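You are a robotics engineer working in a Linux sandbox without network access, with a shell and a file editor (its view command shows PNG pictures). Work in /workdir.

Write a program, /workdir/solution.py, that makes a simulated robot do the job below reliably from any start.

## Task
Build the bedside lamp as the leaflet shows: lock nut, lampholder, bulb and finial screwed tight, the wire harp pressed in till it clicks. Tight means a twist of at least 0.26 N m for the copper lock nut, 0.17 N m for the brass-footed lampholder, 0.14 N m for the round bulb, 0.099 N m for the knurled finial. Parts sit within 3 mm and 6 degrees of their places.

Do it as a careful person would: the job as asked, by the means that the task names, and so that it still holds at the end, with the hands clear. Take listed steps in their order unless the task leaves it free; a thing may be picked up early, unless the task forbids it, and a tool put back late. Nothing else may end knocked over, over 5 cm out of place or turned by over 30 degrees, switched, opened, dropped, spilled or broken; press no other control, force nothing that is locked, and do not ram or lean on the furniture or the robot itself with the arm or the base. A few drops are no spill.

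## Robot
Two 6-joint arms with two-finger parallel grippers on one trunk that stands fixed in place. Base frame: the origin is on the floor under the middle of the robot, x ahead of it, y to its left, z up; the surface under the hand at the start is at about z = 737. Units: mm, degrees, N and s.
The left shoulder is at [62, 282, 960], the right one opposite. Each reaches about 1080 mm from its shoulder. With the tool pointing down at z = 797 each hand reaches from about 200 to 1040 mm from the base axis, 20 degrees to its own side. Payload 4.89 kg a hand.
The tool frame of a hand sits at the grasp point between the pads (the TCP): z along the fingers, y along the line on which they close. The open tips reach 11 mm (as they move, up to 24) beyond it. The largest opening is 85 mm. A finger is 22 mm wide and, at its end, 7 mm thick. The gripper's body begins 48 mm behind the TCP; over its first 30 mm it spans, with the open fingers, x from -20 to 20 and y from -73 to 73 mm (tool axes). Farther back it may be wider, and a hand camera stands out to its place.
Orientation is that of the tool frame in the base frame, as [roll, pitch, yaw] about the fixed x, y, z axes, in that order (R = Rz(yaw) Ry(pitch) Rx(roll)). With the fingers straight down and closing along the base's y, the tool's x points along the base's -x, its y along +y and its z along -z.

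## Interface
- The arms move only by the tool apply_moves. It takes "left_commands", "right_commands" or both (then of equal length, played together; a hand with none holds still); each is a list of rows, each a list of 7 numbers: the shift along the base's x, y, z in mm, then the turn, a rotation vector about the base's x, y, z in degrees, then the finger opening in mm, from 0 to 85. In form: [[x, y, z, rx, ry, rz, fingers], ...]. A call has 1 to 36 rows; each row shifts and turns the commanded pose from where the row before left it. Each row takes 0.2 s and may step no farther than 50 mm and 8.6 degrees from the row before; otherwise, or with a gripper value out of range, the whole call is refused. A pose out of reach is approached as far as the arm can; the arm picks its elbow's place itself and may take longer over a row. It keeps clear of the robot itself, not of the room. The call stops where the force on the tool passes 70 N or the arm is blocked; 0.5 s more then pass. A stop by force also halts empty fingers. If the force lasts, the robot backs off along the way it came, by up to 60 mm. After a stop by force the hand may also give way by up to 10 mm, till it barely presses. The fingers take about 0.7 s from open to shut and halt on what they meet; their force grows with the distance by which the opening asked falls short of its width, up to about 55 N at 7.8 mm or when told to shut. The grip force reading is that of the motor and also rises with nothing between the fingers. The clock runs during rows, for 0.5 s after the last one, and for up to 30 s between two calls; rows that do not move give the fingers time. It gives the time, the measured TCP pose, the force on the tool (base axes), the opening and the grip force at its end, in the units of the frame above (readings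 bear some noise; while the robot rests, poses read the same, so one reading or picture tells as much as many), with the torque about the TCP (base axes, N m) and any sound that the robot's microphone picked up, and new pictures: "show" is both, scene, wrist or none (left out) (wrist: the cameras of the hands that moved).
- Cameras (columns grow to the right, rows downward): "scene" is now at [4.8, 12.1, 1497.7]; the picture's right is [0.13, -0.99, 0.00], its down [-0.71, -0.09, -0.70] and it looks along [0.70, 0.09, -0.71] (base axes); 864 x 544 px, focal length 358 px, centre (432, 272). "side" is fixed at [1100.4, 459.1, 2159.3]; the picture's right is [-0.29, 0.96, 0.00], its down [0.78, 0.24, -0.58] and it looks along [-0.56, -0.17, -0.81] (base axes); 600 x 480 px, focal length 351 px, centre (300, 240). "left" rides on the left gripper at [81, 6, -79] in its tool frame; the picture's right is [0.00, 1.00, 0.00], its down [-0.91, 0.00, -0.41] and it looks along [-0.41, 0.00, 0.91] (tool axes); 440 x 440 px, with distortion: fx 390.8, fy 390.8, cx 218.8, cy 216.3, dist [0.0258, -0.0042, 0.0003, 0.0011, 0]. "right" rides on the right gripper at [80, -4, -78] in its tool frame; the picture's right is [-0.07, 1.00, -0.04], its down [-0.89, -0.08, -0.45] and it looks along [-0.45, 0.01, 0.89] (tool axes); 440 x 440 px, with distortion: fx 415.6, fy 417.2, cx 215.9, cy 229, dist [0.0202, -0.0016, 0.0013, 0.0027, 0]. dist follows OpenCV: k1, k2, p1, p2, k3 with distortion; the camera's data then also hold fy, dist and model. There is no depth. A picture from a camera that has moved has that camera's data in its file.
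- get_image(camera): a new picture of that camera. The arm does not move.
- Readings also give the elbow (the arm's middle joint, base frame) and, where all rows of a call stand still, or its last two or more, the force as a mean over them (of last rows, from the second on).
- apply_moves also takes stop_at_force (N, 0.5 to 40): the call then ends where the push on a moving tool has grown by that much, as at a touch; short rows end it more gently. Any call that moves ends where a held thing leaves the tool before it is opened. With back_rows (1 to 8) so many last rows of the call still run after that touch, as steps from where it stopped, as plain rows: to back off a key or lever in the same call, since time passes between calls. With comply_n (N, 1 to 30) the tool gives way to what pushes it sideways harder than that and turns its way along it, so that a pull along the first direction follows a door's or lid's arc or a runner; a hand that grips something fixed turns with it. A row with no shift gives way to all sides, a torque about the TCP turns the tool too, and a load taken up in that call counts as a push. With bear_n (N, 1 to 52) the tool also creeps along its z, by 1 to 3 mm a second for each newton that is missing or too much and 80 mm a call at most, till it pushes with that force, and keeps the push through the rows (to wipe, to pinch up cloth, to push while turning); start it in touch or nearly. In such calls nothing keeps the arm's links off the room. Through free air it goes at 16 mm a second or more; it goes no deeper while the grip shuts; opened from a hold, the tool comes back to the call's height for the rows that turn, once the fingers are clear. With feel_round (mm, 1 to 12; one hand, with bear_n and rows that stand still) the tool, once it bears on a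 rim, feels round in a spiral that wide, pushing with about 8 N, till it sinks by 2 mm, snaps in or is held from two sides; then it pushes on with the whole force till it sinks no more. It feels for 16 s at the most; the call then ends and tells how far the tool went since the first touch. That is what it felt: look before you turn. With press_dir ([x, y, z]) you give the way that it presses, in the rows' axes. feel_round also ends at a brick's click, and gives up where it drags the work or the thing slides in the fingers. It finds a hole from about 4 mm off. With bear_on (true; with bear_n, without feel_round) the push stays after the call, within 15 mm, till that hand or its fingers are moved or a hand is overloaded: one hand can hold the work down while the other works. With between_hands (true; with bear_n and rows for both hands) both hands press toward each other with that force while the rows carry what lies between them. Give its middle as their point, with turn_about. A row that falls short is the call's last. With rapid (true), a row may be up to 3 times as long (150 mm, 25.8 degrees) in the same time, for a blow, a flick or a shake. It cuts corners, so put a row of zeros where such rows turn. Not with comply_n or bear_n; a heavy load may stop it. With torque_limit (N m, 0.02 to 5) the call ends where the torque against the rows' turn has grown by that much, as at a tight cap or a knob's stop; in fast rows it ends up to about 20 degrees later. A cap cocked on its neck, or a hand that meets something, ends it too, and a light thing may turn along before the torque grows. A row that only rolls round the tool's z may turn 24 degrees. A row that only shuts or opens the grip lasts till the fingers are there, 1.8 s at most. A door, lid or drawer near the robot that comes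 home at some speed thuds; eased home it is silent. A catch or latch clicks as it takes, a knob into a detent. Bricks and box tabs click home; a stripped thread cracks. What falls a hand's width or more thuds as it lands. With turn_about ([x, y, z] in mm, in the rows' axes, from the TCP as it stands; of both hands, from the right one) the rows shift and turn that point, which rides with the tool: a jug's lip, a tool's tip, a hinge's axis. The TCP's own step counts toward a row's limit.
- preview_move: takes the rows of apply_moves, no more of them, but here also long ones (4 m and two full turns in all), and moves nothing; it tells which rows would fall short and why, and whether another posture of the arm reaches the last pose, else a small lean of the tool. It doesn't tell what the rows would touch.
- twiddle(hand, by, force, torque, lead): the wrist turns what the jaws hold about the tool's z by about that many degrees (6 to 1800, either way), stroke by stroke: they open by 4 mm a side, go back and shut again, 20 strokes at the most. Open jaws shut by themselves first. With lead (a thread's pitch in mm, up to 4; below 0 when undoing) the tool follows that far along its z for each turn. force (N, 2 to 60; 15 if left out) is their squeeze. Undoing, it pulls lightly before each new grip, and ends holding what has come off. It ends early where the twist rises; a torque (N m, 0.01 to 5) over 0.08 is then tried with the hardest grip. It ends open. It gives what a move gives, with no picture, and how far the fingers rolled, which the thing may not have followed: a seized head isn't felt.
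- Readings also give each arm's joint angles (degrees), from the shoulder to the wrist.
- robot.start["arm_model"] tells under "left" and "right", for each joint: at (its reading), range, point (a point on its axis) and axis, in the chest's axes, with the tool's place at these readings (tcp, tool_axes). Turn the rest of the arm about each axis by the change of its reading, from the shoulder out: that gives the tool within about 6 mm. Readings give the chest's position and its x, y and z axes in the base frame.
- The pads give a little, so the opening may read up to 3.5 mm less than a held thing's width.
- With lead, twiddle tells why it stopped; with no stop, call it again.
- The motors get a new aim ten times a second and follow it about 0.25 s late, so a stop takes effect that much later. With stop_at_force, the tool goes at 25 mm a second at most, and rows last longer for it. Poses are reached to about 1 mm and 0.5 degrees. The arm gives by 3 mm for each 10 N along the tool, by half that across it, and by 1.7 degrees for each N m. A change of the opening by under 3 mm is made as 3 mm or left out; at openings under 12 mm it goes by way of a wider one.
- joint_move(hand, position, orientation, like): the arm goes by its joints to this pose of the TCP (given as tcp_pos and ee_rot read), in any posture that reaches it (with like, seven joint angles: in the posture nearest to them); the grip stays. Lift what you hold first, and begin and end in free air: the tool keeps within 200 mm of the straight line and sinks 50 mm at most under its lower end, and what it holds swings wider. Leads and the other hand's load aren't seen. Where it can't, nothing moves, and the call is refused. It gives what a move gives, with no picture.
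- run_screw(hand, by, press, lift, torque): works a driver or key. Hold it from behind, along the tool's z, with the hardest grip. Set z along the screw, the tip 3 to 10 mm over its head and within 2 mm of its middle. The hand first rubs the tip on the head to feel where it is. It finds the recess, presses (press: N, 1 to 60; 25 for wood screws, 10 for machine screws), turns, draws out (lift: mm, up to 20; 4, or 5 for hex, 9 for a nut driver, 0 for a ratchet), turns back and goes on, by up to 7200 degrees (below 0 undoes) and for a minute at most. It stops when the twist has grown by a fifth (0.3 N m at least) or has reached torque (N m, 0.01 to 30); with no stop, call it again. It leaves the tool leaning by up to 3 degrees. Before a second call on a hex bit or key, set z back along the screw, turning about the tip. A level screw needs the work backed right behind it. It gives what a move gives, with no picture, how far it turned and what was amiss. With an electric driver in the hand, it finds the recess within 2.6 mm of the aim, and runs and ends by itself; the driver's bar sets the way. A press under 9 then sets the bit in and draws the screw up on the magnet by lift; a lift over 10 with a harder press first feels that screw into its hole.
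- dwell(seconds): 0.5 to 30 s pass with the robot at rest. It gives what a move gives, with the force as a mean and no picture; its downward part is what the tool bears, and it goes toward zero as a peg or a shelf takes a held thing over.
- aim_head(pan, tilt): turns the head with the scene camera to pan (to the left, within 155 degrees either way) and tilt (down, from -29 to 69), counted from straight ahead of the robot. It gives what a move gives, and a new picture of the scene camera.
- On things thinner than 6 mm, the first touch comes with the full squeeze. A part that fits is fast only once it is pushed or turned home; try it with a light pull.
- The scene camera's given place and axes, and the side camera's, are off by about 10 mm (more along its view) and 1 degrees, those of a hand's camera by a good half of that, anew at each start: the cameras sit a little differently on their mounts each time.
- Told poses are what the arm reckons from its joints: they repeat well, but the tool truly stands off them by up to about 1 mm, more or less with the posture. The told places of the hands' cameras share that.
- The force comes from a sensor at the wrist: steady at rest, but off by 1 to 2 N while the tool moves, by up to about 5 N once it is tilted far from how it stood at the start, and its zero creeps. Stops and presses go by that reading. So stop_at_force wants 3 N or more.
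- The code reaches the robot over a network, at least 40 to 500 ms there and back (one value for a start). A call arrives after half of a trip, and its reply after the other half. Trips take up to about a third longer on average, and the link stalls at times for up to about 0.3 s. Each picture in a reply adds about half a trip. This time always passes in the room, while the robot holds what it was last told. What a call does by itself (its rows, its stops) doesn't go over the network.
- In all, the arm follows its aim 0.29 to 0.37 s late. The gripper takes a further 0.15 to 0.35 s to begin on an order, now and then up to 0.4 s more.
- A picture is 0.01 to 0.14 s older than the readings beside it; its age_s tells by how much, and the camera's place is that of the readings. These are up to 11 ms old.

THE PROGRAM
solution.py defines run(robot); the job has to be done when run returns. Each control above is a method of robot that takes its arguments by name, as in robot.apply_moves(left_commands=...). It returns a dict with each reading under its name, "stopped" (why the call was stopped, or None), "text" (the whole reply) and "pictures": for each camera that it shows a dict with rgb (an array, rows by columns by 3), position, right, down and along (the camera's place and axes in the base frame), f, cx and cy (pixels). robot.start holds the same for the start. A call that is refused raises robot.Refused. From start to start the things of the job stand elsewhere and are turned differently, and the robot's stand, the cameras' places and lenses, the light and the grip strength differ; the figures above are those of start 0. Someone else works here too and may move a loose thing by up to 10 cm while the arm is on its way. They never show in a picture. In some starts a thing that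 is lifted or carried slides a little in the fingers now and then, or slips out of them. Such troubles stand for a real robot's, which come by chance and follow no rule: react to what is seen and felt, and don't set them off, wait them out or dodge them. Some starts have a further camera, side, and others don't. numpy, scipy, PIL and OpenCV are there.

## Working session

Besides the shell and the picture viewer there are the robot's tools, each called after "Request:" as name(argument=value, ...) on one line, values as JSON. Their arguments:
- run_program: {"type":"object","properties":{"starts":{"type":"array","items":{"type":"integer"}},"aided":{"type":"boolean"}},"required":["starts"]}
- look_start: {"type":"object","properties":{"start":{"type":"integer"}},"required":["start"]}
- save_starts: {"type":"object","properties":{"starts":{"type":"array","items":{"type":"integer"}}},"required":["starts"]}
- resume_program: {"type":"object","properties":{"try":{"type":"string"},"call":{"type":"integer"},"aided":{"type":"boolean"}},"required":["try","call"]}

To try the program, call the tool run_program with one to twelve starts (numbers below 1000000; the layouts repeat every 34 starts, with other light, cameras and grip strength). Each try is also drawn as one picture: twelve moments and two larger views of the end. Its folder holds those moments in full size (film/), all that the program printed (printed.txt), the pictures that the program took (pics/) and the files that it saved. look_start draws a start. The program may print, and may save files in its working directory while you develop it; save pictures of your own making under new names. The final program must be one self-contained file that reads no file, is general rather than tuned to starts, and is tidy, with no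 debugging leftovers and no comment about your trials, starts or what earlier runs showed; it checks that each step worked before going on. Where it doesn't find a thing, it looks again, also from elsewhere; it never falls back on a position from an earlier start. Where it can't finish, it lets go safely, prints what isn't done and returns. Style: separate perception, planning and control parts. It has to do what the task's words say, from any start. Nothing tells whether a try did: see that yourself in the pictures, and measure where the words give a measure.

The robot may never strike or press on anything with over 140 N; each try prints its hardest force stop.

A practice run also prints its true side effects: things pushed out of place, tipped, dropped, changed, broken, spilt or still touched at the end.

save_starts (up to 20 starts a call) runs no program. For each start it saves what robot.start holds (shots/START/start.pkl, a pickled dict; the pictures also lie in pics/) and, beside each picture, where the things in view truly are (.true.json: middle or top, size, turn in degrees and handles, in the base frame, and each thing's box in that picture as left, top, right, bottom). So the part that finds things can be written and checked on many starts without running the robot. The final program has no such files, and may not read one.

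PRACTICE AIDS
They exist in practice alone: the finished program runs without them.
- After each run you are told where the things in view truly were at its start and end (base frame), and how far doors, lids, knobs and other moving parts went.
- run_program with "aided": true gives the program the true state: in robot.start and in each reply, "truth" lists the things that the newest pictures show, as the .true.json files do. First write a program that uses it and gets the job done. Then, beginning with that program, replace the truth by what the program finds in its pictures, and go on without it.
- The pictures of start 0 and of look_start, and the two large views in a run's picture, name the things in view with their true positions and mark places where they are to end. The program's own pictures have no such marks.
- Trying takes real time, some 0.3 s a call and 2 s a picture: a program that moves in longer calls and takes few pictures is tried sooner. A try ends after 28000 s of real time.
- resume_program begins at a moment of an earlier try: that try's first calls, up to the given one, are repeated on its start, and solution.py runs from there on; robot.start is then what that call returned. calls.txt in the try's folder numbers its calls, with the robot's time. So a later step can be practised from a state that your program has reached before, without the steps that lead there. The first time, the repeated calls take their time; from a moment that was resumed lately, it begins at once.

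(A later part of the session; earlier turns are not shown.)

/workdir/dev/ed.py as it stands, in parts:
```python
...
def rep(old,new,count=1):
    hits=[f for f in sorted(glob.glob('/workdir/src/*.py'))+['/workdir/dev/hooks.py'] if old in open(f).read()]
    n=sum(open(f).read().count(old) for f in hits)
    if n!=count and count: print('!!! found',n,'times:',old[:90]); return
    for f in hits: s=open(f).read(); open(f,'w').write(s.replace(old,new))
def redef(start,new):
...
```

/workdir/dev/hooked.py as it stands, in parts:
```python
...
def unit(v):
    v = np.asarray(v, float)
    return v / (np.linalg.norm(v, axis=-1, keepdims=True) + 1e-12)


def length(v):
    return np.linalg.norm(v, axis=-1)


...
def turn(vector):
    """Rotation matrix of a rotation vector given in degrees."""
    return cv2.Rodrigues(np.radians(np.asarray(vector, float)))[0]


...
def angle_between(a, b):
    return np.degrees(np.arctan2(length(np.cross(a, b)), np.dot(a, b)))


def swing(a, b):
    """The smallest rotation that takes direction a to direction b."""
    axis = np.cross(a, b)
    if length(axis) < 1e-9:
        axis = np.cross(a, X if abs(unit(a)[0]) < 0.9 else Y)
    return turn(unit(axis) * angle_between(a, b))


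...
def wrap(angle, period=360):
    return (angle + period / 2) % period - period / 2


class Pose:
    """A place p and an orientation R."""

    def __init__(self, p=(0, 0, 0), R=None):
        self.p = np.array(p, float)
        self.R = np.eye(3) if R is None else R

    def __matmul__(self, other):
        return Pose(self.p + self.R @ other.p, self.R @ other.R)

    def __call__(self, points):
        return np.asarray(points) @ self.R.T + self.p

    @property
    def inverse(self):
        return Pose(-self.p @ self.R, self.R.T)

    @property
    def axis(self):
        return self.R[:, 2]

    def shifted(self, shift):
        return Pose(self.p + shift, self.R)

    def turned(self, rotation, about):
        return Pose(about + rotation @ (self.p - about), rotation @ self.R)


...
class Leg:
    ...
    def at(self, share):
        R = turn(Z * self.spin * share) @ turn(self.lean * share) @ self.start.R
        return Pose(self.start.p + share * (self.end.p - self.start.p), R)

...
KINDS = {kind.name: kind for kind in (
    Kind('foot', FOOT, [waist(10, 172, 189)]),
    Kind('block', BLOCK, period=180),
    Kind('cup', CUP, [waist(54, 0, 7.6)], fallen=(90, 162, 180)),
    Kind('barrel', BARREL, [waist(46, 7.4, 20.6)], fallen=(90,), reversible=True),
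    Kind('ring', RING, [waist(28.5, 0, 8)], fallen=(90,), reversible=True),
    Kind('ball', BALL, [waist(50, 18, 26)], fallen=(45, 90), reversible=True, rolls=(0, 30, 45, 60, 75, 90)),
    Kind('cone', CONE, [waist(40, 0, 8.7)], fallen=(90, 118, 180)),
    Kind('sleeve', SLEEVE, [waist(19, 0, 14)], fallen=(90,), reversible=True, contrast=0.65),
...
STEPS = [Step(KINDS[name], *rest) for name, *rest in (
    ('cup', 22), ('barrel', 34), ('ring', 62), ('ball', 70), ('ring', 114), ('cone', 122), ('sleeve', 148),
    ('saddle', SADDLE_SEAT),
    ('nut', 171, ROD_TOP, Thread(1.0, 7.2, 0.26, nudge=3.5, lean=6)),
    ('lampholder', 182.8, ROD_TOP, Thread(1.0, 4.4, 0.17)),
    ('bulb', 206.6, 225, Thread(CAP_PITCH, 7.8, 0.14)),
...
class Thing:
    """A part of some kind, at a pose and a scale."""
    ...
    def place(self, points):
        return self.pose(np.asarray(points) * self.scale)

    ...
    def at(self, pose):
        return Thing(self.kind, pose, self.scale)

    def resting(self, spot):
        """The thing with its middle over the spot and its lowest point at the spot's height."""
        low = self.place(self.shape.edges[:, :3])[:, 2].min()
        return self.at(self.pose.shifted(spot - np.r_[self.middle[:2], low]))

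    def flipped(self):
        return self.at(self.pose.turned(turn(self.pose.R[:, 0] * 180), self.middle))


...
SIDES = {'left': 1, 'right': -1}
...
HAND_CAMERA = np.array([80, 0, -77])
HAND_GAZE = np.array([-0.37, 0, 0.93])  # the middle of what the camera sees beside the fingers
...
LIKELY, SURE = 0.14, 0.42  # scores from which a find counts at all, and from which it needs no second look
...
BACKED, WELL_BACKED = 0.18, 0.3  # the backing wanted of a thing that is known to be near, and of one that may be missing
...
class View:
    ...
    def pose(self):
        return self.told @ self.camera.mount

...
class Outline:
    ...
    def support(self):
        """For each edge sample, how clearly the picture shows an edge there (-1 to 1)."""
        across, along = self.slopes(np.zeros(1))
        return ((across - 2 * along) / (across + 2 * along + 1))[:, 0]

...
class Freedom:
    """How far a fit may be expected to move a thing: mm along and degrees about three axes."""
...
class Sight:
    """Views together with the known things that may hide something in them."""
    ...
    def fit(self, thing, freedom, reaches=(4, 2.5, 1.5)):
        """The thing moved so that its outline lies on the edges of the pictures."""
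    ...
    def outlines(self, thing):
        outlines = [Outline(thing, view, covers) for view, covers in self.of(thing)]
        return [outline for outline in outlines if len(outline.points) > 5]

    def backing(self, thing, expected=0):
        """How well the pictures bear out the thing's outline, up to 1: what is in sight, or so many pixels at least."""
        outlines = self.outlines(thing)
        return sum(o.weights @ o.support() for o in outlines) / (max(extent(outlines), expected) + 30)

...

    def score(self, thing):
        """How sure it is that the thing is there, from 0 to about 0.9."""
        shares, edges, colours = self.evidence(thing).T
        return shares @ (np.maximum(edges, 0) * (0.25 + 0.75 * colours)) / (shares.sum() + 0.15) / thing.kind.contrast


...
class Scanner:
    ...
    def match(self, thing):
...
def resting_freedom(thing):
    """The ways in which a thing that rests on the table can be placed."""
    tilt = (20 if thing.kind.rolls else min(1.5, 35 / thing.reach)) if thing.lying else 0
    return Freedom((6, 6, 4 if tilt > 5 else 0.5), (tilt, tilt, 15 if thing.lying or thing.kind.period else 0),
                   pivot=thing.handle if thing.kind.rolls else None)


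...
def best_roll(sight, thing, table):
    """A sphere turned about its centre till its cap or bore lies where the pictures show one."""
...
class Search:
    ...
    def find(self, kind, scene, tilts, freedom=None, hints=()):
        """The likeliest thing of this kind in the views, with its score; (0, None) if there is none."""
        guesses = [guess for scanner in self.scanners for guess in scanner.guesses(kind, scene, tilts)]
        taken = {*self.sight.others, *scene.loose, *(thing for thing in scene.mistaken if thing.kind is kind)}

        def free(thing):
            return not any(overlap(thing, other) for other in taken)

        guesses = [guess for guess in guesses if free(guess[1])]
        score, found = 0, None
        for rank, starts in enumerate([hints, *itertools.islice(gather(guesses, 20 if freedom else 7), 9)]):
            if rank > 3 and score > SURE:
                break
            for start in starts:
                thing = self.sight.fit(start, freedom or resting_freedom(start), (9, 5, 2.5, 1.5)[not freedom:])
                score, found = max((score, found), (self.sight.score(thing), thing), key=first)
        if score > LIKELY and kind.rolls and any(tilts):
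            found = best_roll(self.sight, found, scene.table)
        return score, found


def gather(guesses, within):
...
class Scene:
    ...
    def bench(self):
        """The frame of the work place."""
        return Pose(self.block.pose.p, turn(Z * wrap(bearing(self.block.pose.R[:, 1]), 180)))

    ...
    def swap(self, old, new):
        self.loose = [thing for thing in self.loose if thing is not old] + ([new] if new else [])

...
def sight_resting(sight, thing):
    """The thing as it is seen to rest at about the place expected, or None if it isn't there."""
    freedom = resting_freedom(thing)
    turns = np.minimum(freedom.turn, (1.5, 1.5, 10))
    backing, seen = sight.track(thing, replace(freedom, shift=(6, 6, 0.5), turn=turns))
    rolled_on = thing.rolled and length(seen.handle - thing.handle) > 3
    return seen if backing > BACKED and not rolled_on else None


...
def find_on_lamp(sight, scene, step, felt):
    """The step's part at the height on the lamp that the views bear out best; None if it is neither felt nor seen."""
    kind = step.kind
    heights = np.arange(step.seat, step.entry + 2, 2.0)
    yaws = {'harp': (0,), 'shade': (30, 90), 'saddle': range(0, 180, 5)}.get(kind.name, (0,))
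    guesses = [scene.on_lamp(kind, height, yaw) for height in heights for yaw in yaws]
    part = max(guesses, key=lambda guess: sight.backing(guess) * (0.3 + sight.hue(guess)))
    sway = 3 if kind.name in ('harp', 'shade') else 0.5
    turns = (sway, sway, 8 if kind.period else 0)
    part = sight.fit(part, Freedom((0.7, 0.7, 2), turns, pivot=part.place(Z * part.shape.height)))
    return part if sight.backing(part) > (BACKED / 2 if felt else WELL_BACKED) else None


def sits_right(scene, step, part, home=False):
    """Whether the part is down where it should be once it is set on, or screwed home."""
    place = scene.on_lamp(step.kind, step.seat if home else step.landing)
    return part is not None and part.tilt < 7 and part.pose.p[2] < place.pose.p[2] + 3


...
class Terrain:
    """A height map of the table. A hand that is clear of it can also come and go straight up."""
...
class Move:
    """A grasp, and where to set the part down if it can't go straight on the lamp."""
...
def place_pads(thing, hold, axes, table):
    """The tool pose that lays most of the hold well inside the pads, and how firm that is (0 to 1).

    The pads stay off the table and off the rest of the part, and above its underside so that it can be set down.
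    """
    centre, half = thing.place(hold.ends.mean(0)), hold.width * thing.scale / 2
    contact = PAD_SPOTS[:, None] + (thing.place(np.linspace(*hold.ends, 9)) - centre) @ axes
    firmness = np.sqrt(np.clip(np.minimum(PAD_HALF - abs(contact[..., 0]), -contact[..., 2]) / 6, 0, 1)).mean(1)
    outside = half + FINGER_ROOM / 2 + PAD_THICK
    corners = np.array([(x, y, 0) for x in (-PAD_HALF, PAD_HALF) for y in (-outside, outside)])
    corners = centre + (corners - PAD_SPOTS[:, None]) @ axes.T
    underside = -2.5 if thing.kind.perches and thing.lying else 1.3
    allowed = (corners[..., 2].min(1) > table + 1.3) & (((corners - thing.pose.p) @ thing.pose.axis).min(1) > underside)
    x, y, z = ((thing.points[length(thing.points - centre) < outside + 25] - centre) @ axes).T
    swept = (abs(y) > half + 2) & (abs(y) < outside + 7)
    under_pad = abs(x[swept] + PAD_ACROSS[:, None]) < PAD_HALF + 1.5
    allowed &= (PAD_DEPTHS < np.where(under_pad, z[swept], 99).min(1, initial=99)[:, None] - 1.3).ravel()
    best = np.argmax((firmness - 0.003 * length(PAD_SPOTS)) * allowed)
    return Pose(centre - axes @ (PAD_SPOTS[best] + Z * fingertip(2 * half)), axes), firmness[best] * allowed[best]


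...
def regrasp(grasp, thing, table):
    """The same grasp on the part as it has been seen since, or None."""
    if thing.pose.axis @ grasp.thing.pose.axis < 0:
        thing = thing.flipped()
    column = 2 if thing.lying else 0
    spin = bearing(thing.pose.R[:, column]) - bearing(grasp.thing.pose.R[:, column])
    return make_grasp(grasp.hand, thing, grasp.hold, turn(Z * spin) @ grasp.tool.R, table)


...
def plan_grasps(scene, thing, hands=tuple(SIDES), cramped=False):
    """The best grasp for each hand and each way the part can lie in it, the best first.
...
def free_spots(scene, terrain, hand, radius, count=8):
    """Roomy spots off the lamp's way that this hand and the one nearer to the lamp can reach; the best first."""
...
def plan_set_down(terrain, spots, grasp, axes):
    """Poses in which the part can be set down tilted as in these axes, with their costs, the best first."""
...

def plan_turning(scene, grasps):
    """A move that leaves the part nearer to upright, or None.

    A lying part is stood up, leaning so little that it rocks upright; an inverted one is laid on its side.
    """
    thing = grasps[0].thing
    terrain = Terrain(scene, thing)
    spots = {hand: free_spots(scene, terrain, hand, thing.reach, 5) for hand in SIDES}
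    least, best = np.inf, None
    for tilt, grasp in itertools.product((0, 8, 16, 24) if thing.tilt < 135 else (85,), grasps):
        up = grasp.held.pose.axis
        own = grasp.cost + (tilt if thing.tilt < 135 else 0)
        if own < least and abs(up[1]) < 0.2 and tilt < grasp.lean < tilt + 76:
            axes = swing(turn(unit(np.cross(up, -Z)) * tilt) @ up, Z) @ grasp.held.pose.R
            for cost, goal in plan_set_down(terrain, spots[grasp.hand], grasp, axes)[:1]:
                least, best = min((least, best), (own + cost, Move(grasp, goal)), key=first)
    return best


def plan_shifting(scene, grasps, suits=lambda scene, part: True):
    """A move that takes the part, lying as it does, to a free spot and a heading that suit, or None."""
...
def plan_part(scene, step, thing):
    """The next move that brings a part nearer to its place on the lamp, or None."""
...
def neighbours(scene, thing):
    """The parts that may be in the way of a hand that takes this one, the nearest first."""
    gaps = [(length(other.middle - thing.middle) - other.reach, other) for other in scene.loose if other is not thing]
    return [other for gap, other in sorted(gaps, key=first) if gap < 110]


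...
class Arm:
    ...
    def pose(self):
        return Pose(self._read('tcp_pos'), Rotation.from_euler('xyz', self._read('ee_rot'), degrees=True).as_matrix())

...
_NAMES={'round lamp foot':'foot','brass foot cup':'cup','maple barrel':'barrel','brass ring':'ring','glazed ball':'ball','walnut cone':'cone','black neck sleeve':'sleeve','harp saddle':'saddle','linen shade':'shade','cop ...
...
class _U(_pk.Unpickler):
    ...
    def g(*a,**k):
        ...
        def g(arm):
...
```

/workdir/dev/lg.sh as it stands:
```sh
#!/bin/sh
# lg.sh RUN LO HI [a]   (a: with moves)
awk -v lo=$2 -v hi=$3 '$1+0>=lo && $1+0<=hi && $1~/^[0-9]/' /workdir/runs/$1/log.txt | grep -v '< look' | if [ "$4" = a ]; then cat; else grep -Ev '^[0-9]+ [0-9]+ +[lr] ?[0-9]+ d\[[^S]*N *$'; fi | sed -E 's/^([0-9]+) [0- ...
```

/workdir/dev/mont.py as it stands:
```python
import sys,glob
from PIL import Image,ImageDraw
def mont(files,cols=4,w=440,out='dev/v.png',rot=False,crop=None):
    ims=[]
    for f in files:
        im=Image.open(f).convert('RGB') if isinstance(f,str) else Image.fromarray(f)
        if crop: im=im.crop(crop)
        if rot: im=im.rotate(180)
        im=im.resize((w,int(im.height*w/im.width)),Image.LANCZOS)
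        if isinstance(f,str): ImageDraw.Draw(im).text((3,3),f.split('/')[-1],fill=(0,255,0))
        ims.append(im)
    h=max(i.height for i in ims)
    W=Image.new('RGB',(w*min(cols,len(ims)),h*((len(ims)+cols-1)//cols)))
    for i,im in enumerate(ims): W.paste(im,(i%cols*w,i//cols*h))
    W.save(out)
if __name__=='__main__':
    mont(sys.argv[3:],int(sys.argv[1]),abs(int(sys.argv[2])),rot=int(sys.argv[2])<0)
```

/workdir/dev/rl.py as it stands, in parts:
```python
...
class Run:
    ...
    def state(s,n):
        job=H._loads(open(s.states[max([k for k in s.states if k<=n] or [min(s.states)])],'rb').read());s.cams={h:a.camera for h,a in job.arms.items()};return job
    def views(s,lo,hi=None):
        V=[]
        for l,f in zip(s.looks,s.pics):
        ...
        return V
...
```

View /workdir/dev/v.png

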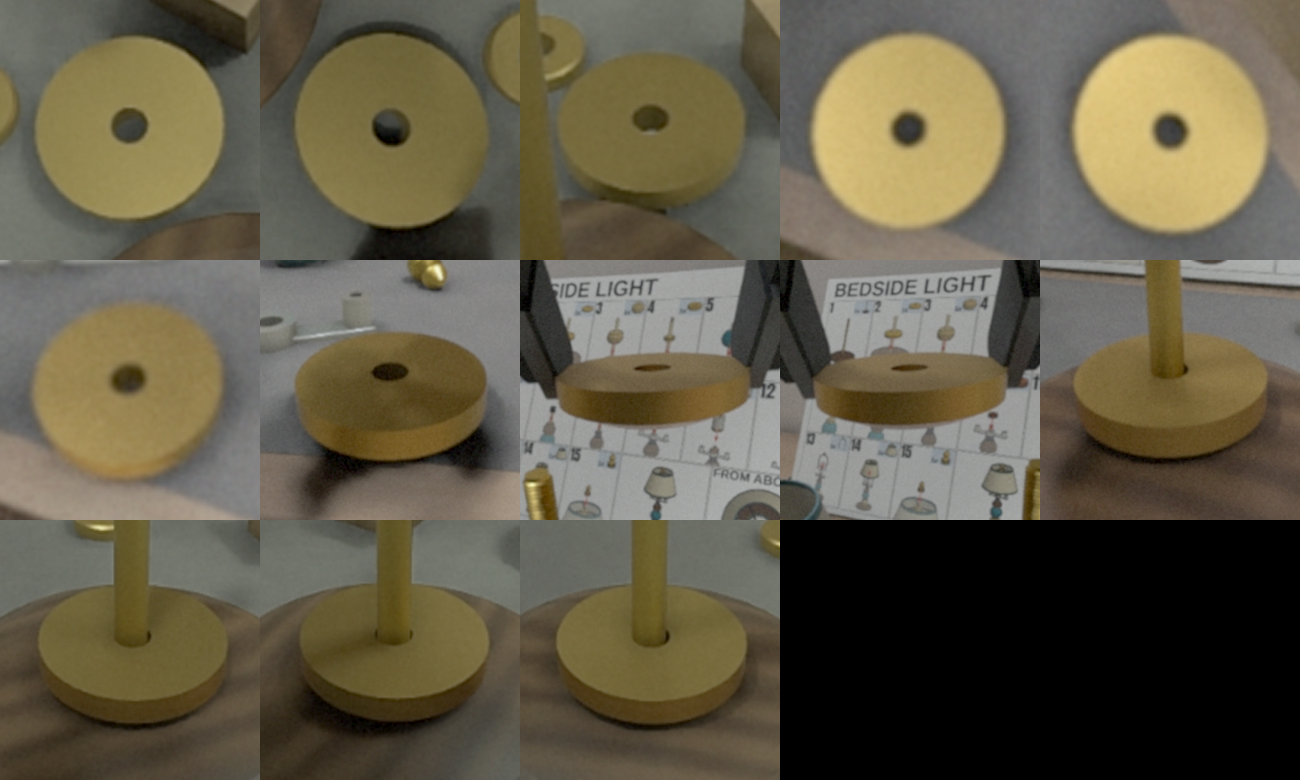

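```bash
cd /workdir; cat > dev/wu.py <<'E'
"""way-up benchmark: single close views of resting/held parts"""
from rl import *
import collections
names=sys.argv[1].split(',')
rows=collections.defaultdict(list)
for d in sorted(glob.glob('/workdir/runs/02[68]_*')):
    R=Run(d.split('/')[-1]); job=R.state(100); sc=job.scene
    for name in names:
        cnt=collections.Counter()
        for l in R.looks:
            t=[t for t in l['truth'] if H._NAMES.get(t['name'])==name]
            if not t or t[0].get('tilt') not in (0,180) : continue
            t=t[0]; c=np.array(t['centre'])
            if abs(t['foot_top_z'][0]-sc.table)>3: continue
            eye=l['tool'](HAND_CAMERA); dist=length(eye-c)
            if dist>260 or l['held']: continue
            if angle_between(l['tool'].R@HAND_GAZE,c-eye)>22: continue
            if cnt[t['tilt']]>=(5 if t['tilt']==0 else 14): continue
            cnt[t['tilt']]+=1
            v=R.views(l['n'])[0]
            th=Thing(KINDS[name],Pose(R=turn(Z*t['yaw'])@turn(X*t['tilt'])),sc.scale).resting(np.r_[c[:2],sc.table])
            s=Sight([v]); out=[]
            for h in (th,th.flipped()):
                f=s.fit(h,Freedom((6,6,1),(0,0,10*bool(h.kind.period))),(8,4,2.5,1.5))
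                o=s.outlines(f)
                out.append((s.backing(f),sum(x.weights@(x.support()-.1) for x in o)/100,s.score(f)))
            a,b=np.array(out)
            print(R.name,l['n'],name,t['tilt'],f'd{dist:.0f} el{90-angle_between(eye-c,Z):.0f}',a,a-b)
E
dev/py dev/wu.py cup > /tmp/wu.txt; wc -l /tmp/wu.txt; grep " 180 " /tmp/wu.txt; grep -v " 180 " /tmp/wu.txt | sort -t'l' -k2 -n | awk 'NR%2==0' | head -40
```

```text
47 /tmp/wu.txt
028_start65 93 cup 180 d153 el55 [0.83 6.13 0.62] [0.1  0.84 0.08]
028_start65 105 cup 180 d155 el54 [0.9  6.65 0.78] [0.12 0.95 0.11]
028_start65 119 cup 180 d147 el42 [0.86 4.93 0.72] [0.13 0.86 0.11]
028_start65 131 cup 180 d197 el59 [0.89 4.26 0.63] [0.11 0.66 0.08]
028_start65 141 cup 180 d135 el32 [0.82 4.91 0.64] [0.12 0.85 0.1 ]
026_start53 60 cup 0 d133 el28 [0.81 5.01 0.68] [0.68 4.79 0.64]
026_start58 64 cup 0 d134 el28 [0.76 4.51 0.63] [0.63 4.28 0.58]
028_start64 67 cup 0 d133 el28 [0.67 3.18 0.51] [0.24 1.26 0.28]
028_start63 53 cup 0 d136 el31 [0.83 6.37 0.61] [0.69 5.98 0.53]
026_start51 52 cup 0 d136 el32 [0.85 6.35 0.67] [0.7  5.9  0.61]
026_start54 62 cup 0 d137 el32 [0.76 5.58 0.62] [0.66 5.51 0.58]
026_start59 71 cup 0 d137 el32 [0.82 4.87 0.68] [0.11 0.73 0.11]
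028_start59 71 cup 0 d136 el32 [0.82 4.89 0.69] [0.12 0.76 0.11]
026_start47 56 cup 0 d226 el50 [0.77 2.82 0.5 ] [0.1  0.4  0.06]
028_start61 42 cup 0 d241 el50 [0.68 2.71 0.46] [0.13 0.6  0.1 ]
028_start61 46 cup 0 d220 el57 [0.72 3.48 0.47] [0.08 0.44 0.05]
026_start48 43 cup 0 d201 el58 [0.61 2.71 0.41] [ 0.02  0.07 -0.01]
028_start48 41 cup 0 d199 el58 [0.66 2.99 0.46] [0.03 0.13 0.01]
028_start48 45 cup 0 d200 el59 [0.39 1.57 0.25] [0.01 0.02 0.01]
026_start48 47 cup 0 d189 el63 [0.58 2.8  0.38] [0.02 0.08 0.01]
028_start61 48 cup 0 d203 el65 [0.84 4.63 0.68] [0.07 0.43 0.05]
028_start47 52 cup 0 d219 el67 [0.81 3.11 0.52] [0.04 0.15 0.02]
028_start47 54 cup 0 d185 el69 [0.84 4.15 0.51] [0.05 0.27 0.04]
026_start56 43 cup 0 d246 el71 [0.9  4.35 0.68] [0.03 0.13 0.03]
028_start60 94 cup 0 d171 el78 [0.91 5.25 0.78] [0.01 0.07 0.02]
028_start48 47 cup 0 d220 el87 [0.43 1.29 0.25] [-0.01 -0.06  0.01]
```

```bash
cd /workdir; cat dev/ed.py | head -40; cat > /tmp/e1.py <<'E'
from ed import *
rep('''    def score(self, thing):
        """How sure''','''    def either_way_up(self, thing, freedom, margin=0.04):
        """The thing, or the thing turned over if it can rest so and that scores better by the margin."""
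        if 180 not in thing.kind.fallen or abs(wrap(thing.tilt, 90)) > 7:
            return thing
        over = self.fit(thing.flipped(), freedom, (8, 4, 2.5, 1.5))
        return over if self.score(over) > self.score(thing) + margin else thing

    def score(self, thing):
        """How sure''')
rep('''        if score > LIKELY and kind.rolls and any(tilts):
            found = best_roll(self.sight, found, scene.table)
''','''        if score > LIKELY and kind.rolls and any(tilts):
            found = best_roll(self.sight, found, scene.table)
        if score > LIKELY and 180 in tilts:
            found = self.sight.either_way_up(found, resting_freedom(found), margin=0)
''')
E
dev/py /tmp/e1.py; cat > dev/wu2.py <<'E'
"""false flips at hover views"""
from rl import *
runs=sorted(glob.glob('/workdir/runs/02[468]_*'))[int(sys.argv[1])::2]
for d in runs:
    R=Run(d.split('/')[-1]); 
    if not R.states: continue
    job=R.state(100); sc=job.scene
    for line in open(d+'/log.txt'):
        m=re.match(r'(\d+) \d+ +< (sight_resting|find_on_lamp \S+ over seat \S+) (cup|cone|saddle|lampholder) mid\[(.*?)\] tilt(\S+) dir(\S+) .*Ttilt(\d+)',line)
        if not m: continue
        n,what,name,mid,tilt,dr,tt=m.groups(); n=int(n); tilt=float(tilt); dr=float(dr); mid=np.array(mid.split(),float)
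        V=R.views(n)
        if not V: continue
        Rm=turn(Z*dr)@(turn(Y*tilt) if 20<tilt<160 else turn(X*round(tilt/180)*180))
        th=Thing(KINDS[name],Pose(R=Rm),sc.scale); th=th.at(th.pose.shifted(mid-th.middle))
        lamp=what!='sight_resting'
        s=Sight(V,[R.state(n).scene.lamp] if lamp else [])
        fr=Freedom((.7,.7,2),(.5,.5,8*bool(th.kind.period))) if lamp else resting_freedom(th)
        th=s.fit(th,fr)
        over=s.fit(th.flipped(),fr,(8,4,2.5,1.5))
        print(name,'lamp' if lamp else 'table',f'{s.score(over)-s.score(th):.2f} {s.backing(over)-s.backing(th):.2f} own {s.score(th):.2f}',R.name,n,f'tilt{tilt:.0f} T{tt}')
E
(dev/py dev/wu2.py 0 > /tmp/wu0.txt & dev/py dev/wu2.py 1 > /tmp/wu1.txt; wait); cat /tmp/wu[01].txt | wc -l; cat /tmp/wu[01].txt | sort -k3 -g -r | head -30
```

```text
import glob
def rep(old,new,count=1):
    hits=[f for f in sorted(glob.glob('/workdir/src/*.py'))+['/workdir/dev/hooks.py'] if old in open(f).read()]
    n=sum(open(f).read().count(old) for f in hits)
    if n!=count and count: print('!!! found',n,'times:',old[:90]); return
    for f in hits: s=open(f).read(); open(f,'w').write(s.replace(old,new))
def redef(start,new):
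    "replace the def/class block that begins with this text"
    hits=[f for f in sorted(glob.glob('/workdir/src/*.py')) if '\n'+start in open(f).read()]
    if len(hits)!=1 or open(hits[0]).read().count('\n'+start)!=1: print('!!! block',len(hits),start); return
    L=open(hits[0]).read().split('\n');i=next(k for k,l in enumerate(L) if l.startswith(start));ind=len(start)-len(start.lstrip());j=i+1
    while j<len(L) and (not L[j].strip() or len(L[j])-len(L[j].lstrip())>ind): j+=1
    if new:
        while not L[j-1].strip(): j-=1
    L[i:j]=new.strip('\n').split('\n') if new else []
    open(hits[0],'w').write('\n'.join(L))
256
cup table 0.31 0.37 own 0.32 028_start65 141 tilt0 T180
cup table 0.27 0.34 own 0.33 028_start60 153 tilt162 T0
cup table 0.19 0.22 own 0.12 028_start60 139 tilt162 T0
cup table 0.18 0.10 own 0.27 028_start60 73 tilt162 T0
cup table 0.16 0.14 own 0.31 028_start60 171 tilt162 T0
cup table 0.15 0.09 own 0.32 028_start60 94 tilt162 T0
cup lamp 0.05 0.05 own 0.67 028_start65 482 tilt0 T180
cup lamp 0.04 0.06 own 0.59 028_start65 169 tilt0 T180
cup lamp 0.04 0.05 own 0.67 028_start65 704 tilt0 T180
cup lamp 0.04 0.05 own 0.66 028_start65 599 tilt0 T180
cup lamp 0.04 0.05 own 0.66 028_start65 329 tilt0 T180
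cup lamp 0.03 0.04 own 0.67 028_start65 272 tilt0 T180
cup lamp 0.03 0.04 own 0.66 028_start65 177 tilt0 T180
cup lamp 0.03 0.04 own 0.65 028_start65 547 tilt0 T180
cup lamp 0.02 0.03 own 0.68 028_start65 380 tilt0 T180
saddle table 0.00 0.00 own 0.00 028_start65 640 tilt0 T0
saddle table 0.00 0.00 own 0.00 028_start65 418 tilt0 T0
saddle table 0.00 0.00 own 0.00 028_start65 219 tilt0 T0
saddle table 0.00 0.00 own 0.00 028_start60 139 tilt0 T0
saddle table 0.00 0.00 own 0.00 028_start59 293 tilt0 T0
saddle table 0.00 0.00 own 0.00 028_start59 237 tilt0 T0
saddle table 0.00 0.00 own 0.00 028_start59 181 tilt0 T0
saddle table 0.00 0.00 own 0.00 026_start59 178 tilt0 T0
lampholder table 0.00 0.00 own 0.00 028_start65 640 tilt90 T90
lampholder table 0.00 0.00 own 0.00 028_start65 418 tilt90 T90
lampholder table 0.00 0.00 own 0.00 028_start65 219 tilt90 T90
lampholder table 0.00 0.00 own 0.00 028_start60 568 tilt89 T90
lampholder table 0.00 0.00 own 0.00 028_start60 139 tilt90 T90
lampholder table 0.00 0.00 own 0.00 028_start59 293 tilt89 T90
lampholder table 0.00 0.00 own 0.00 028_start59 237 tilt89 T90
```

```bash
cd /workdir; grep -c either_way_up src/20_perception.py; W=190 dev/lg.sh 028_start60 30 260 | grep -E "SNAG|plan_part|find cup|> (build|make_room)|sight_resting cup|STOP.*held" | head -50
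```

```text
2
38 < find cup 0.81 cup mid[693 126.6 739.8] tilt0.0 dir0 ERR[-0 -0.4 -0.2] Ttilt0 Tyaw56.0
49 > build =========== cup
49 < plan_part left cup tool [689.3 130.3 757.6] ax[26 -26 -43.9] yaw135.0 lean40 cost38 held[11.5 0 21.7] goal None
53 < sight_resting cup mid[691.9 127.1 740.4] tilt0.0 dir0 ERR[-1.1 0.1 0.4] Ttilt0 Tyaw56.0
57 l 7 d[0 0 45 0 0 0] g0.0 -> [688.7 130.5 802.6] F[0.9 1.2 0.3] Tz-0.19 w44.4 0.0N STOP:row 7 (left held thing left the tool; the com
57 !!SNAG in build stopped in row 7 (left hand): the held thing left the tool; the commanded pose is now the measured one
59 > build =========== cup
69 < find cup 0.62 cup mid[687.3 129.2 745.8] tilt162.0 dir48 ERR[0.3 -0.8 5.8] Ttilt0 Tyaw61.0
69 < plan_part right cup tool [689.5 127.3 758.1] ax[-17.9 16.3 -51.9] yaw137.7 lean137 cost3 held[1.7 0 7.9] goal [646 209 762.5] ax[43.7 36.7 5] yaw130.0
73 < sight_resting cup mid[687.3 129.3 745.8] tilt162.0 dir48 ERR[0.3 -0.7 5.8] Ttilt0 Tyaw61.0
90 < find cup 0.62 cup mid[670 230.2 745.8] tilt162.0 dir64 ERR[-0 -0.8 5.8] Ttilt0 Tyaw150.0
90 < plan_part right cup tool [672.1 228.1 758.1] ax[-18.2 16 -51.9] yaw138.7 lean138 cost5 held[1.6 0 7.9] goal [646 209 762.6] ax[43.7 36.7 5] yaw128.7
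94 < sight_resting cup mid[670.1 230.9 745.8] tilt162.0 dir64 ERR[0.1 -0.1 5.8] Ttilt0 Tyaw150.0
97 r 1 d[0 0 0 0 0 0] g0.0 -> [674.7 229.4 771.3] F[-2 -0.6 2.8] Tz-0.04 w0.0 40.9N STOP:row 1 (right held thing left the tool; the co
97 !!SNAG in take stopped in row 1 (right hand): the held thing left the tool; the commanded pose is now the measured one
139 < sight_resting cup mid[674.4 238.5 745.7] tilt162.0 dir64 ERR[0.4 -1.5 5.7] Ttilt0 Tyaw152.0
139 > build =========== cup
150 < plan_part left cup tool [680.6 237.5 758] ax[-28.1 5.6 -49.6] yaw168.7 lean133 cost5 held[3.9 0 9.6] goal [646.5 309 762.6] ax[43.7 36.7 5] yaw131.3
153 < sight_resting cup mid[674.8 238.9 745.7] tilt162.0 dir64 ERR[0.8 -1.1 5.7] Ttilt0 Tyaw152.0
156 l 1 d[0 0 0 0 0 0] g0.0 -> [685 236.8 766.7] F[-1.5 -0.3 -1.1] Tz-0.01 w0.0 41.2N STOP:row 1 (left held thing left the tool; the com
156 !!SNAG in take stopped in row 1 (left hand): the held thing left the tool; the commanded pose is now the measured one
156 > build =========== cup
156 < plan_part right cup tool [666 240.8 755] ax[48.7 -9.8 -28.7] yaw-11.3 lean137 cost17 held[0.6 -0 7.9] goal [646.1 229 762.6] ax[43.7 36.7 5] yaw-48.7
160 !!SNAG in take the cup is not where it was
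160 > build =========== cup
168 < find cup 0.50 cup mid[649.6 249.2 745.8] tilt162.0 dir-121 ERR[-0.4 0.2 5.8] Ttilt0 Tyaw156.0
168 < plan_part left cup tool [644.2 252.5 758.1] ax[24.5 -14.9 -49.6] yaw-31.3 lean132 cost4 held[3.9 0 9.6] goal [646.5 309 762.5] ax[43.7 36.7 5] yaw130.0
171 < sight_resting cup mid[649.8 249.9 745.8] tilt162.0 dir-121 ERR[-0.2 0.9 5.8] Ttilt0 Tyaw156.0
191 < find cup 0.77 cup mid[674.6 344.6 740.1] tilt0.0 dir0 ERR[0.6 -0.4 0.1] Ttilt0 Tyaw68.0
191 < plan_part right cup tool [670 340 757.2] ax[28.6 28.6 -40.5] yaw-135.0 lean45 cost34 held[11.7 -0 21] goal None
195 < sight_resting cup mid[673.5 343.9 739.6] tilt0.0 dir0 ERR[-0.5 -1.1 -0.4] Ttilt0 Tyaw68.0
215 > build =========== barrel
215 < plan_part left barrel tool [671.8 -152.2 758.2] ax[40.5 0 -40.5] yaw180.0 lean45 cost5 held[12.1 0 22.9] goal None
237 > build =========== ring
237 < plan_part left ring tool [614.9 -139.7 759.9] ax[39.1 10.5 -40.5] yaw-165.0 lean45 cost39 held[11.9 0 25.2] goal None
237 < plan_part right ring tool [633.4 -230 760.6] ax[26 26 -43.9] yaw-135.0 lean40 cost35 held[11.6 0 25] goal None
259 > build =========== ball
259 < plan_part right ball tool [635.7 -41.5 764.3] ax[42.4 -11.4 -36.8] yaw165.0 lean50 cost1 held[17.2 0 26.5] goal None
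```

```bash
cd /workdir; cat > dev/falls.py <<'E'
"""where dropped parts came to rest"""
from rl import *
for d in sorted(glob.glob('/workdir/runs/0*')):
    if not os.path.exists(d+'/looks.pk') or not os.path.exists(d+'/log.txt'): continue
    try: R=Run(d.split('/')[-1])
    except Exception as e: continue
    last=None;table=None
    for line in open(d+'/log.txt'):
        m=re.search(r'survey table (\S+)',line)
        if m: table=float(m.group(1))
        m=re.search(r'> take \w+ (\w+)',line)
        if m: last=m.group(1)
        if 'SNAG' in line and ('left the tool' in line or 'slipped' in line):
            n=int(line.split()[0])
            ts=[[t for t in l['truth'] if H._NAMES.get(t['name'])==last] for l in R.looks if l['n']>n+3]
            ts=[t for t in ts if t]
            if ts: print(R.name,n,last,table,[(t['centre'][:2],t.get('tilt'),t['foot_top_z'][0]) for t in ts[0]])
E
dev/py dev/falls.py 2>&1 | tail -50
```

```text
023_start53 104 barrel 747.7 [([816.0, -141.0], 0, 747.0)]
023_start53 120 barrel 747.7 [([839.0, -145.0], 0, 747.0)]
023_start53 229 ball 747.7 [([795.0, 126.0], 76, 742.0)]
023_start53 317 ring 747.7 [([876.0, 58.0], 0, 806.0), ([747.0, 126.0], 180, 747.0)]
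025_start47 567 harp 741.8 [([939.0, 123.0], 86, 734.0)]
025_start48 392 lampholder 742.6 [([796.0, 42.0], 90, 736.0)]
025_start49 741 finial 733.4 [([682.0, 196.0], 99, 726.0)]
025_start49 772 finial 733.4 [([725.0, 276.0], 99, 727.0)]
026_start48 179 ball 742.9 [([836.0, -168.0], 48, 725.0)]
026_start48 417 lampholder 742.9 [([681.0, 368.0], 90, 739.0)]
026_start53 64 cup 747.8 [([695.0, 65.0], 0, 747.0)]
026_start59 134 cup 739.3 [([856.0, 65.0], 0, 738.0)]
026_start59 704 harp 739.3 [([874.0, -38.0], 86, 732.0)]
026_start59 1296 harp 739.3 [([742.0, 124.0], 10, 886.0)]
028_start47 634 finial 741.8 [([648.0, -193.0], 100, 735.0)]
028_start48 142 ring 742.3 [([682.0, -27.0], 0, 742.0), ([963.0, 119.0], 0, 742.0)]
028_start48 326 saddle 742.3 [([813.0, -26.0], 0, 742.0)]
028_start48 343 saddle 742.3 [([812.0, -27.0], 0, 742.0)]
028_start59 76 cup 739.5 [([719.0, 452.0], 180, 738.0)]
028_start60 57 cup 734.0 [([687.0, 130.0], 0, 734.0)]
028_start60 97 cup 734.0 [([674.0, 240.0], 0, 734.0)]
028_start60 156 cup 734.0 [([650.0, 249.0], 0, 734.0)]
028_start60 499 lampholder 734.0 [([674.0, -140.0], 90, 727.0)]
028_start60 575 lampholder 734.0 [([653.0, -184.0], 90, 728.0)]
028_start60 912 finial 734.0 [([734.0, -21.0], 99, 727.0)]
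028_start60 944 finial 734.0 [([652.0, -180.0], 0, 733.0)]
028_start63 416 lampholder 743.0 [([734.0, 296.0], 90, 737.0)]
028_start63 448 lampholder 743.0 [([664.0, -152.0], 0, 743.0)]
028_start65 71 cup 744.7 [([885.0, 155.0], 180, 744.0)]
```

```bash
cd /workdir; for k in "cup lamp" "cone lamp" "saddle lamp" "lampholder lamp" "cup table" "cone table" "saddle table" "lampholder table"; do echo "$k: $(cat /tmp/wu[01].txt | grep "^$k" | grep -v "own 0.00" | grep -vE "tilt0 T180|tilt162" | sort -k3 -g -r | head -5 | awk '{printf "%s/%s(%s) ",$3,$4,$6}')"; done
```

```text
cup lamp: -0.00/-0.00(0.50) -0.13/0.02(0.39) -0.14/0.02(0.33) -0.15/0.01(0.52) -0.16/0.01(0.57) 
cone lamp: -0.31/-0.56(0.31) -0.34/-0.53(0.34) -0.35/-0.60(0.35) -0.36/-0.62(0.36) -0.37/-0.74(0.37) 
saddle lamp: -0.24/-0.26(0.53) -0.33/-0.26(0.56) -0.33/-0.17(0.54) -0.33/-0.13(0.49) -0.35/-0.20(0.59) 
lampholder lamp: -0.02/-0.20(0.25) -0.14/-0.31(0.31) -0.19/-0.18(0.42) -0.20/-0.17(0.44) -0.21/-0.33(0.34) 
cup table: -0.12/-0.15(0.53) -0.23/-0.26(0.72) -0.28/-0.37(0.48) -0.30/-0.37(0.59) -0.31/-0.41(0.49) 
cone table: -0.38/-0.60(0.38) -0.40/-0.53(0.43) -0.41/-0.58(0.45) -0.42/-0.56(0.47) -0.45/-0.78(0.45) 
saddle table: -0.11/-0.15(0.31) -0.22/-0.19(0.36) -0.34/-0.26(0.48) -0.46/-0.45(0.46) -0.47/-0.38(0.59) 
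lampholder table: -0.10/-0.28(0.29) -0.13/-0.21(0.32) -0.14/-0.26(0.36) -0.14/-0.12(0.59) -0.16/-0.32(0.31) 
```

```bash
cd /workdir; cat > /tmp/e2.py <<'E'
from ed import *
rep("fallen=(90, 162, 180))","fallen=(90, 180))")
rep("fallen=(90, 118, 180))","fallen=(118, 180))")
rep('''    return seen if backing > BACKED and not rolled_on else None''',
    '''    return sight.either_way_up(seen, freedom) if backing > BACKED and not rolled_on else None''')
rep('''    part = sight.fit(part, Freedom((0.7, 0.7, 2), turns, pivot=part.place(Z * part.shape.height)))
''','''    freedom = Freedom((0.7, 0.7, 2), turns, pivot=part.place(Z * part.shape.height))
    part = sight.fit(part, freedom)
    if not felt:
        part = sight.either_way_up(part, freedom, margin=0.03 * sits_right(scene, step, part))
''')
rep('''    if thing.pose.axis @ grasp.thing.pose.axis < 0:
        thing = thing.flipped()
''','''    if thing.pose.axis @ grasp.thing.pose.axis < 0:
        return None
''')
rep('''    underside = -2.5 if thing.kind.perches and thing.lying else 1.3
''','''    underside = -np.inf if thing.inverted else -2.5 if thing.kind.perches and thing.lying else 1.3
''')
rep('''    @property
    def rolled(self):''','''    @property
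    def inverted(self):
        return self.tilt > 135

    @property
    def rolled(self):''')
redef("def plan_turning(",'''
def plan_turning(scene, grasps):
    """A move that leaves the part nearer to upright, or None.

    A lying part is stood up, leaning so little that it rocks upright. An inverted one is turned as far
    as the hand can, and topples upright or on its side.
    """
    thing = grasps[0].thing
    terrain = Terrain(scene, thing)
    spots = {hand: free_spots(scene, terrain, hand, thing.reach * (1 + thing.inverted), 5) for hand in SIDES}
    tilts = (45, 52, 59, 66, 72) if thing.inverted else (0, 8, 16, 24)
    least, best = np.inf, None
    for tilt, grasp in itertools.product(tilts, grasps):
        up, own = grasp.held.pose.axis, grasp.cost + tilt
        if own < least and abs(up[1]) < 0.2 and tilt < grasp.lean < tilt + 76:
            axes = swing(turn(unit(np.cross(up, -Z)) * tilt) @ up, Z) @ grasp.held.pose.R
            for cost, goal in plan_set_down(terrain, spots[grasp.hand], grasp, axes)[:1]:
                least, best = min((least, best), (own + cost, Move(grasp, goal)), key=first)
    return best
''')
E
dev/py /tmp/e2.py; ls runs/028_start59/ | head -20; W=170 dev/lg.sh 028_start59 76 135 | grep -E "SNAG|plan_part|find cup|> (build|make_room|take)"; cat > dev/t2.py <<'E'
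from rl import *
for run,n,c in (('028_start59',100,(719,452)),('028_start65',75,(884,155)),('028_start65',75,(652,-40)),('028_start65',75,(633,276))):
    R=Run(run); job=R.state(n); sc=job.scene
    sc.loose=[t for t in sc.loose if t.kind.name!='cup']
    cup=Thing(KINDS['cup'],Pose(R=turn(X*180)),sc.scale).resting(np.r_[c,sc.table]); sc.swap(None,cup)
    print(run,'bench',sc.bench.inverse(cup.middle),[(o.kind.name,o.middle[:2]) for o in neighbours(sc,cup)])
    t=time.time(); G=plan_grasps(sc,cup); print([(g.hand,round(g.lean),round(g.cost)) for g in G])
    m=plan_part(sc,STEPS[0],cup); print(time.time()-t, m and (m.grasp.hand,m.grasp.lean,m.goal.p,angle_between(m.goal.axis,Z)))
E
dev/py dev/t2.py
```

```text
calls.txt
film
film.png
log.txt
looks.pk
pics
printed.txt
solution.py
state0055_cup.pk
state0078_cup.pk
state0181_cup.pk
state0187_cup.pk
state0193_cup.pk
state0237_cup.pk
state0243_cup.pk
state0249_cup.pk
state0293_cup.pk
state0301_end.pk
76 !!SNAG in put_on stopped in row 14 (right hand): the held thing left the tool; the commanded pose is now the measured one
78 > build =========== cup
87 < find cup 0.04 cup mid[661 12 765.6] tilt89.9 dir110 ERR[-58 -440 21.6] Ttilt180 Tyaw163.0
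87 < find cup 0.04 cup mid[661 12 765.6] tilt89.9 dir110 ERR[-58 -440 21.6] Ttilt180 Tyaw163.0
127 < find cup 0.71 cup mid[719.4 451.8 745] tilt180.0 dir0 ERR[0.4 -0.2 1] Ttilt180 Tyaw163.0 (8.1s)
127 < plan_part None
127 > make_room 
127 > take left barrel tool [681.7 386.8 762.7] ax[0 0 -57.3] yaw-165.0 lean0 cost3 held[0 0 23.5]
028_start59 bench [-168.97  552.73    5.21] [('barrel', array([681.66, 386.83]))]
[('left', 150, 21), ('left', 140, 23), ('left', 155, 31), ('left', 145, 31), ('left', 135, 38), ('left', 130, 43), ('left', 160, 53), ('left', 140, 55)]
2.134131669998169 ('left', np.float64(140.0), array([770.7 , -64.28, 764.73]), np.float64(71.99999999976721))
028_start65 bench [ -1.18 123.54   5.66] [('harp', array([897.31,  62.81])), ('ring', array([930.25, 179.03])), ('ball', array([805.15,  61.68]))]
[]
5.33729100227356 None
028_start65 bench [-253.38  -44.52    5.66] [('saddle', array([685.54,  20.12])), ('finial', array([765.63, -34.25]))]
[('right', 170, 6), ('right', 180, 7), ('left', 170, 7), ('left', 180, 7), ('right', 165, 8), ('left', 170, 8), ('right', 170, 8), ('right', 175, 8), ('right', 175, 8), ('right', 160, 9), ('left', 165, 9), ('left', 175, 9), ('left', 175, 9), ('right', 145, 9), ('right', 150, 9), ('left', 165, 10), ('left', 145, 10), ('left', 160, 10), ('right', 155, 10), ('right', 165, 10), ('left', 150, 10), ('left', 145, 10), ('left', 160, 11), ('right', 160, 11), ('left', 155, 11), ('right', 140, 11), ('right', 145, 11), ('left', 150, 11), ('right', 135, 11), ('left', 135, 11), ('right', 150, 11), ('left', 155, 11), ('left', 140, 11), ('right', 155, 12), ('right', 130, 12), ('right', 140, 13), ('left', 130, 13), ('left', 135, 13), ('left', 140, 13), ('right', 135, 13), ('right', 125, 13), ('right', 120, 15), ('left', 125, 16), ('left',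 120, 20)]
2.9989073276519775 ('right', np.float64(120.00000000000001), array([626.75, 274.3 , 771.87]), np.float64(71.99999999973927))
028_start65 bench [-237.21  271.63    5.66] [('nut', array([709.82, 190.81])), ('lampholder', array([589.86, 399.4 ])), ('bulb', array([656.79, 133.48]))]
[('left', 180, 5), ('left', 170, 6), ('left', 170, 6), ('right', 170, 6), ('left', 175, 6), ('left', 175, 6), ('right', 175, 6), ('left', 165, 8), ('left', 165, 8), ('right', 165, 8), ('right', 170, 8), ('right', 175, 8), ('right', 180, 8), ('left', 160, 8), ('left', 160, 8), ('right', 160, 9), ('right', 145, 9), ('left', 145, 9), ('left', 145, 9), ('left', 150, 9), ('right', 150, 9), ('left', 150, 10), ('left', 155, 10), ('right', 165, 10), ('right', 155, 10), ('left', 155, 10), ('right', 135, 10), ('right', 140, 11), ('left', 125, 11), ('left', 140, 11), ('right', 160, 11), ('right', 145, 11), ('left', 130, 12), ('right', 150, 12), ('left', 135, 12), ('right', 155, 12), ('right', 125, 12), ('right', 130, 12), ('left', 140, 12), ('right', 135, 13), ('right', 140, 13), ('left', 135, 13), ('right', 120, 18), ('left', 120, 27)]
2.7858567237854004 ('left', np.float64(135.0), array([637.57, 241.98, 770.76]), np.float64(65.99999999978776))
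```

```bash
cd /workdir; for r in 47 48 60 61 62 63 64; do echo "== $r"; W=150 dev/lg.sh 028_start$r 0 3000 | grep -E "SNAG|TEST|pop" | sed -E 's/; the commanded.*//'; done
```

```text
== 47
634 !!SNAG in set_down stopped in row 5 (left hand): the held thing left the tool
703 TEST forced pop
== 48
142 !!SNAG in put_on stopped in row 4 (right hand): the held thing left the tool
197 !!SNAG in take the ring is not where it was
326 !!SNAG in build stopped in row 6 (right hand): the held thing left the tool
343 !!SNAG in build stopped in row 7 (right hand): the held thing left the tool
== 60
57 !!SNAG in build stopped in row 7 (left hand): the held thing left the tool
97 !!SNAG in take stopped in row 1 (right hand): the held thing left the tool
156 !!SNAG in take stopped in row 1 (left hand): the held thing left the tool
160 !!SNAG in take the cup is not where it was
499 !!SNAG in build stopped in row 7 (left hand): the held thing left the tool
517 !!SNAG in build the arm fell short of a pose
575 !!SNAG in build stopped in row 7 (left hand): the held thing left the tool
711 !!SNAG in put_on the bulb has not met its thread
912 !!SNAG in set_down stopped in row 18 (left hand): the held thing left the tool
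944 !!SNAG in put_on stopped in row 9 (left hand): the held thing left the tool
== 61
111 !!SNAG in slide_lamp the lamp met something on its way
278 !!SNAG in build the arm fell short of a pose
== 62
== 63
114 !!SNAG in slide_lamp the lamp met something on its way
416 !!SNAG in set_down stopped in row 5 (left hand): the held thing left the tool
448 !!SNAG in build stopped in row 6 (right hand): the held thing left the tool
== 64
```

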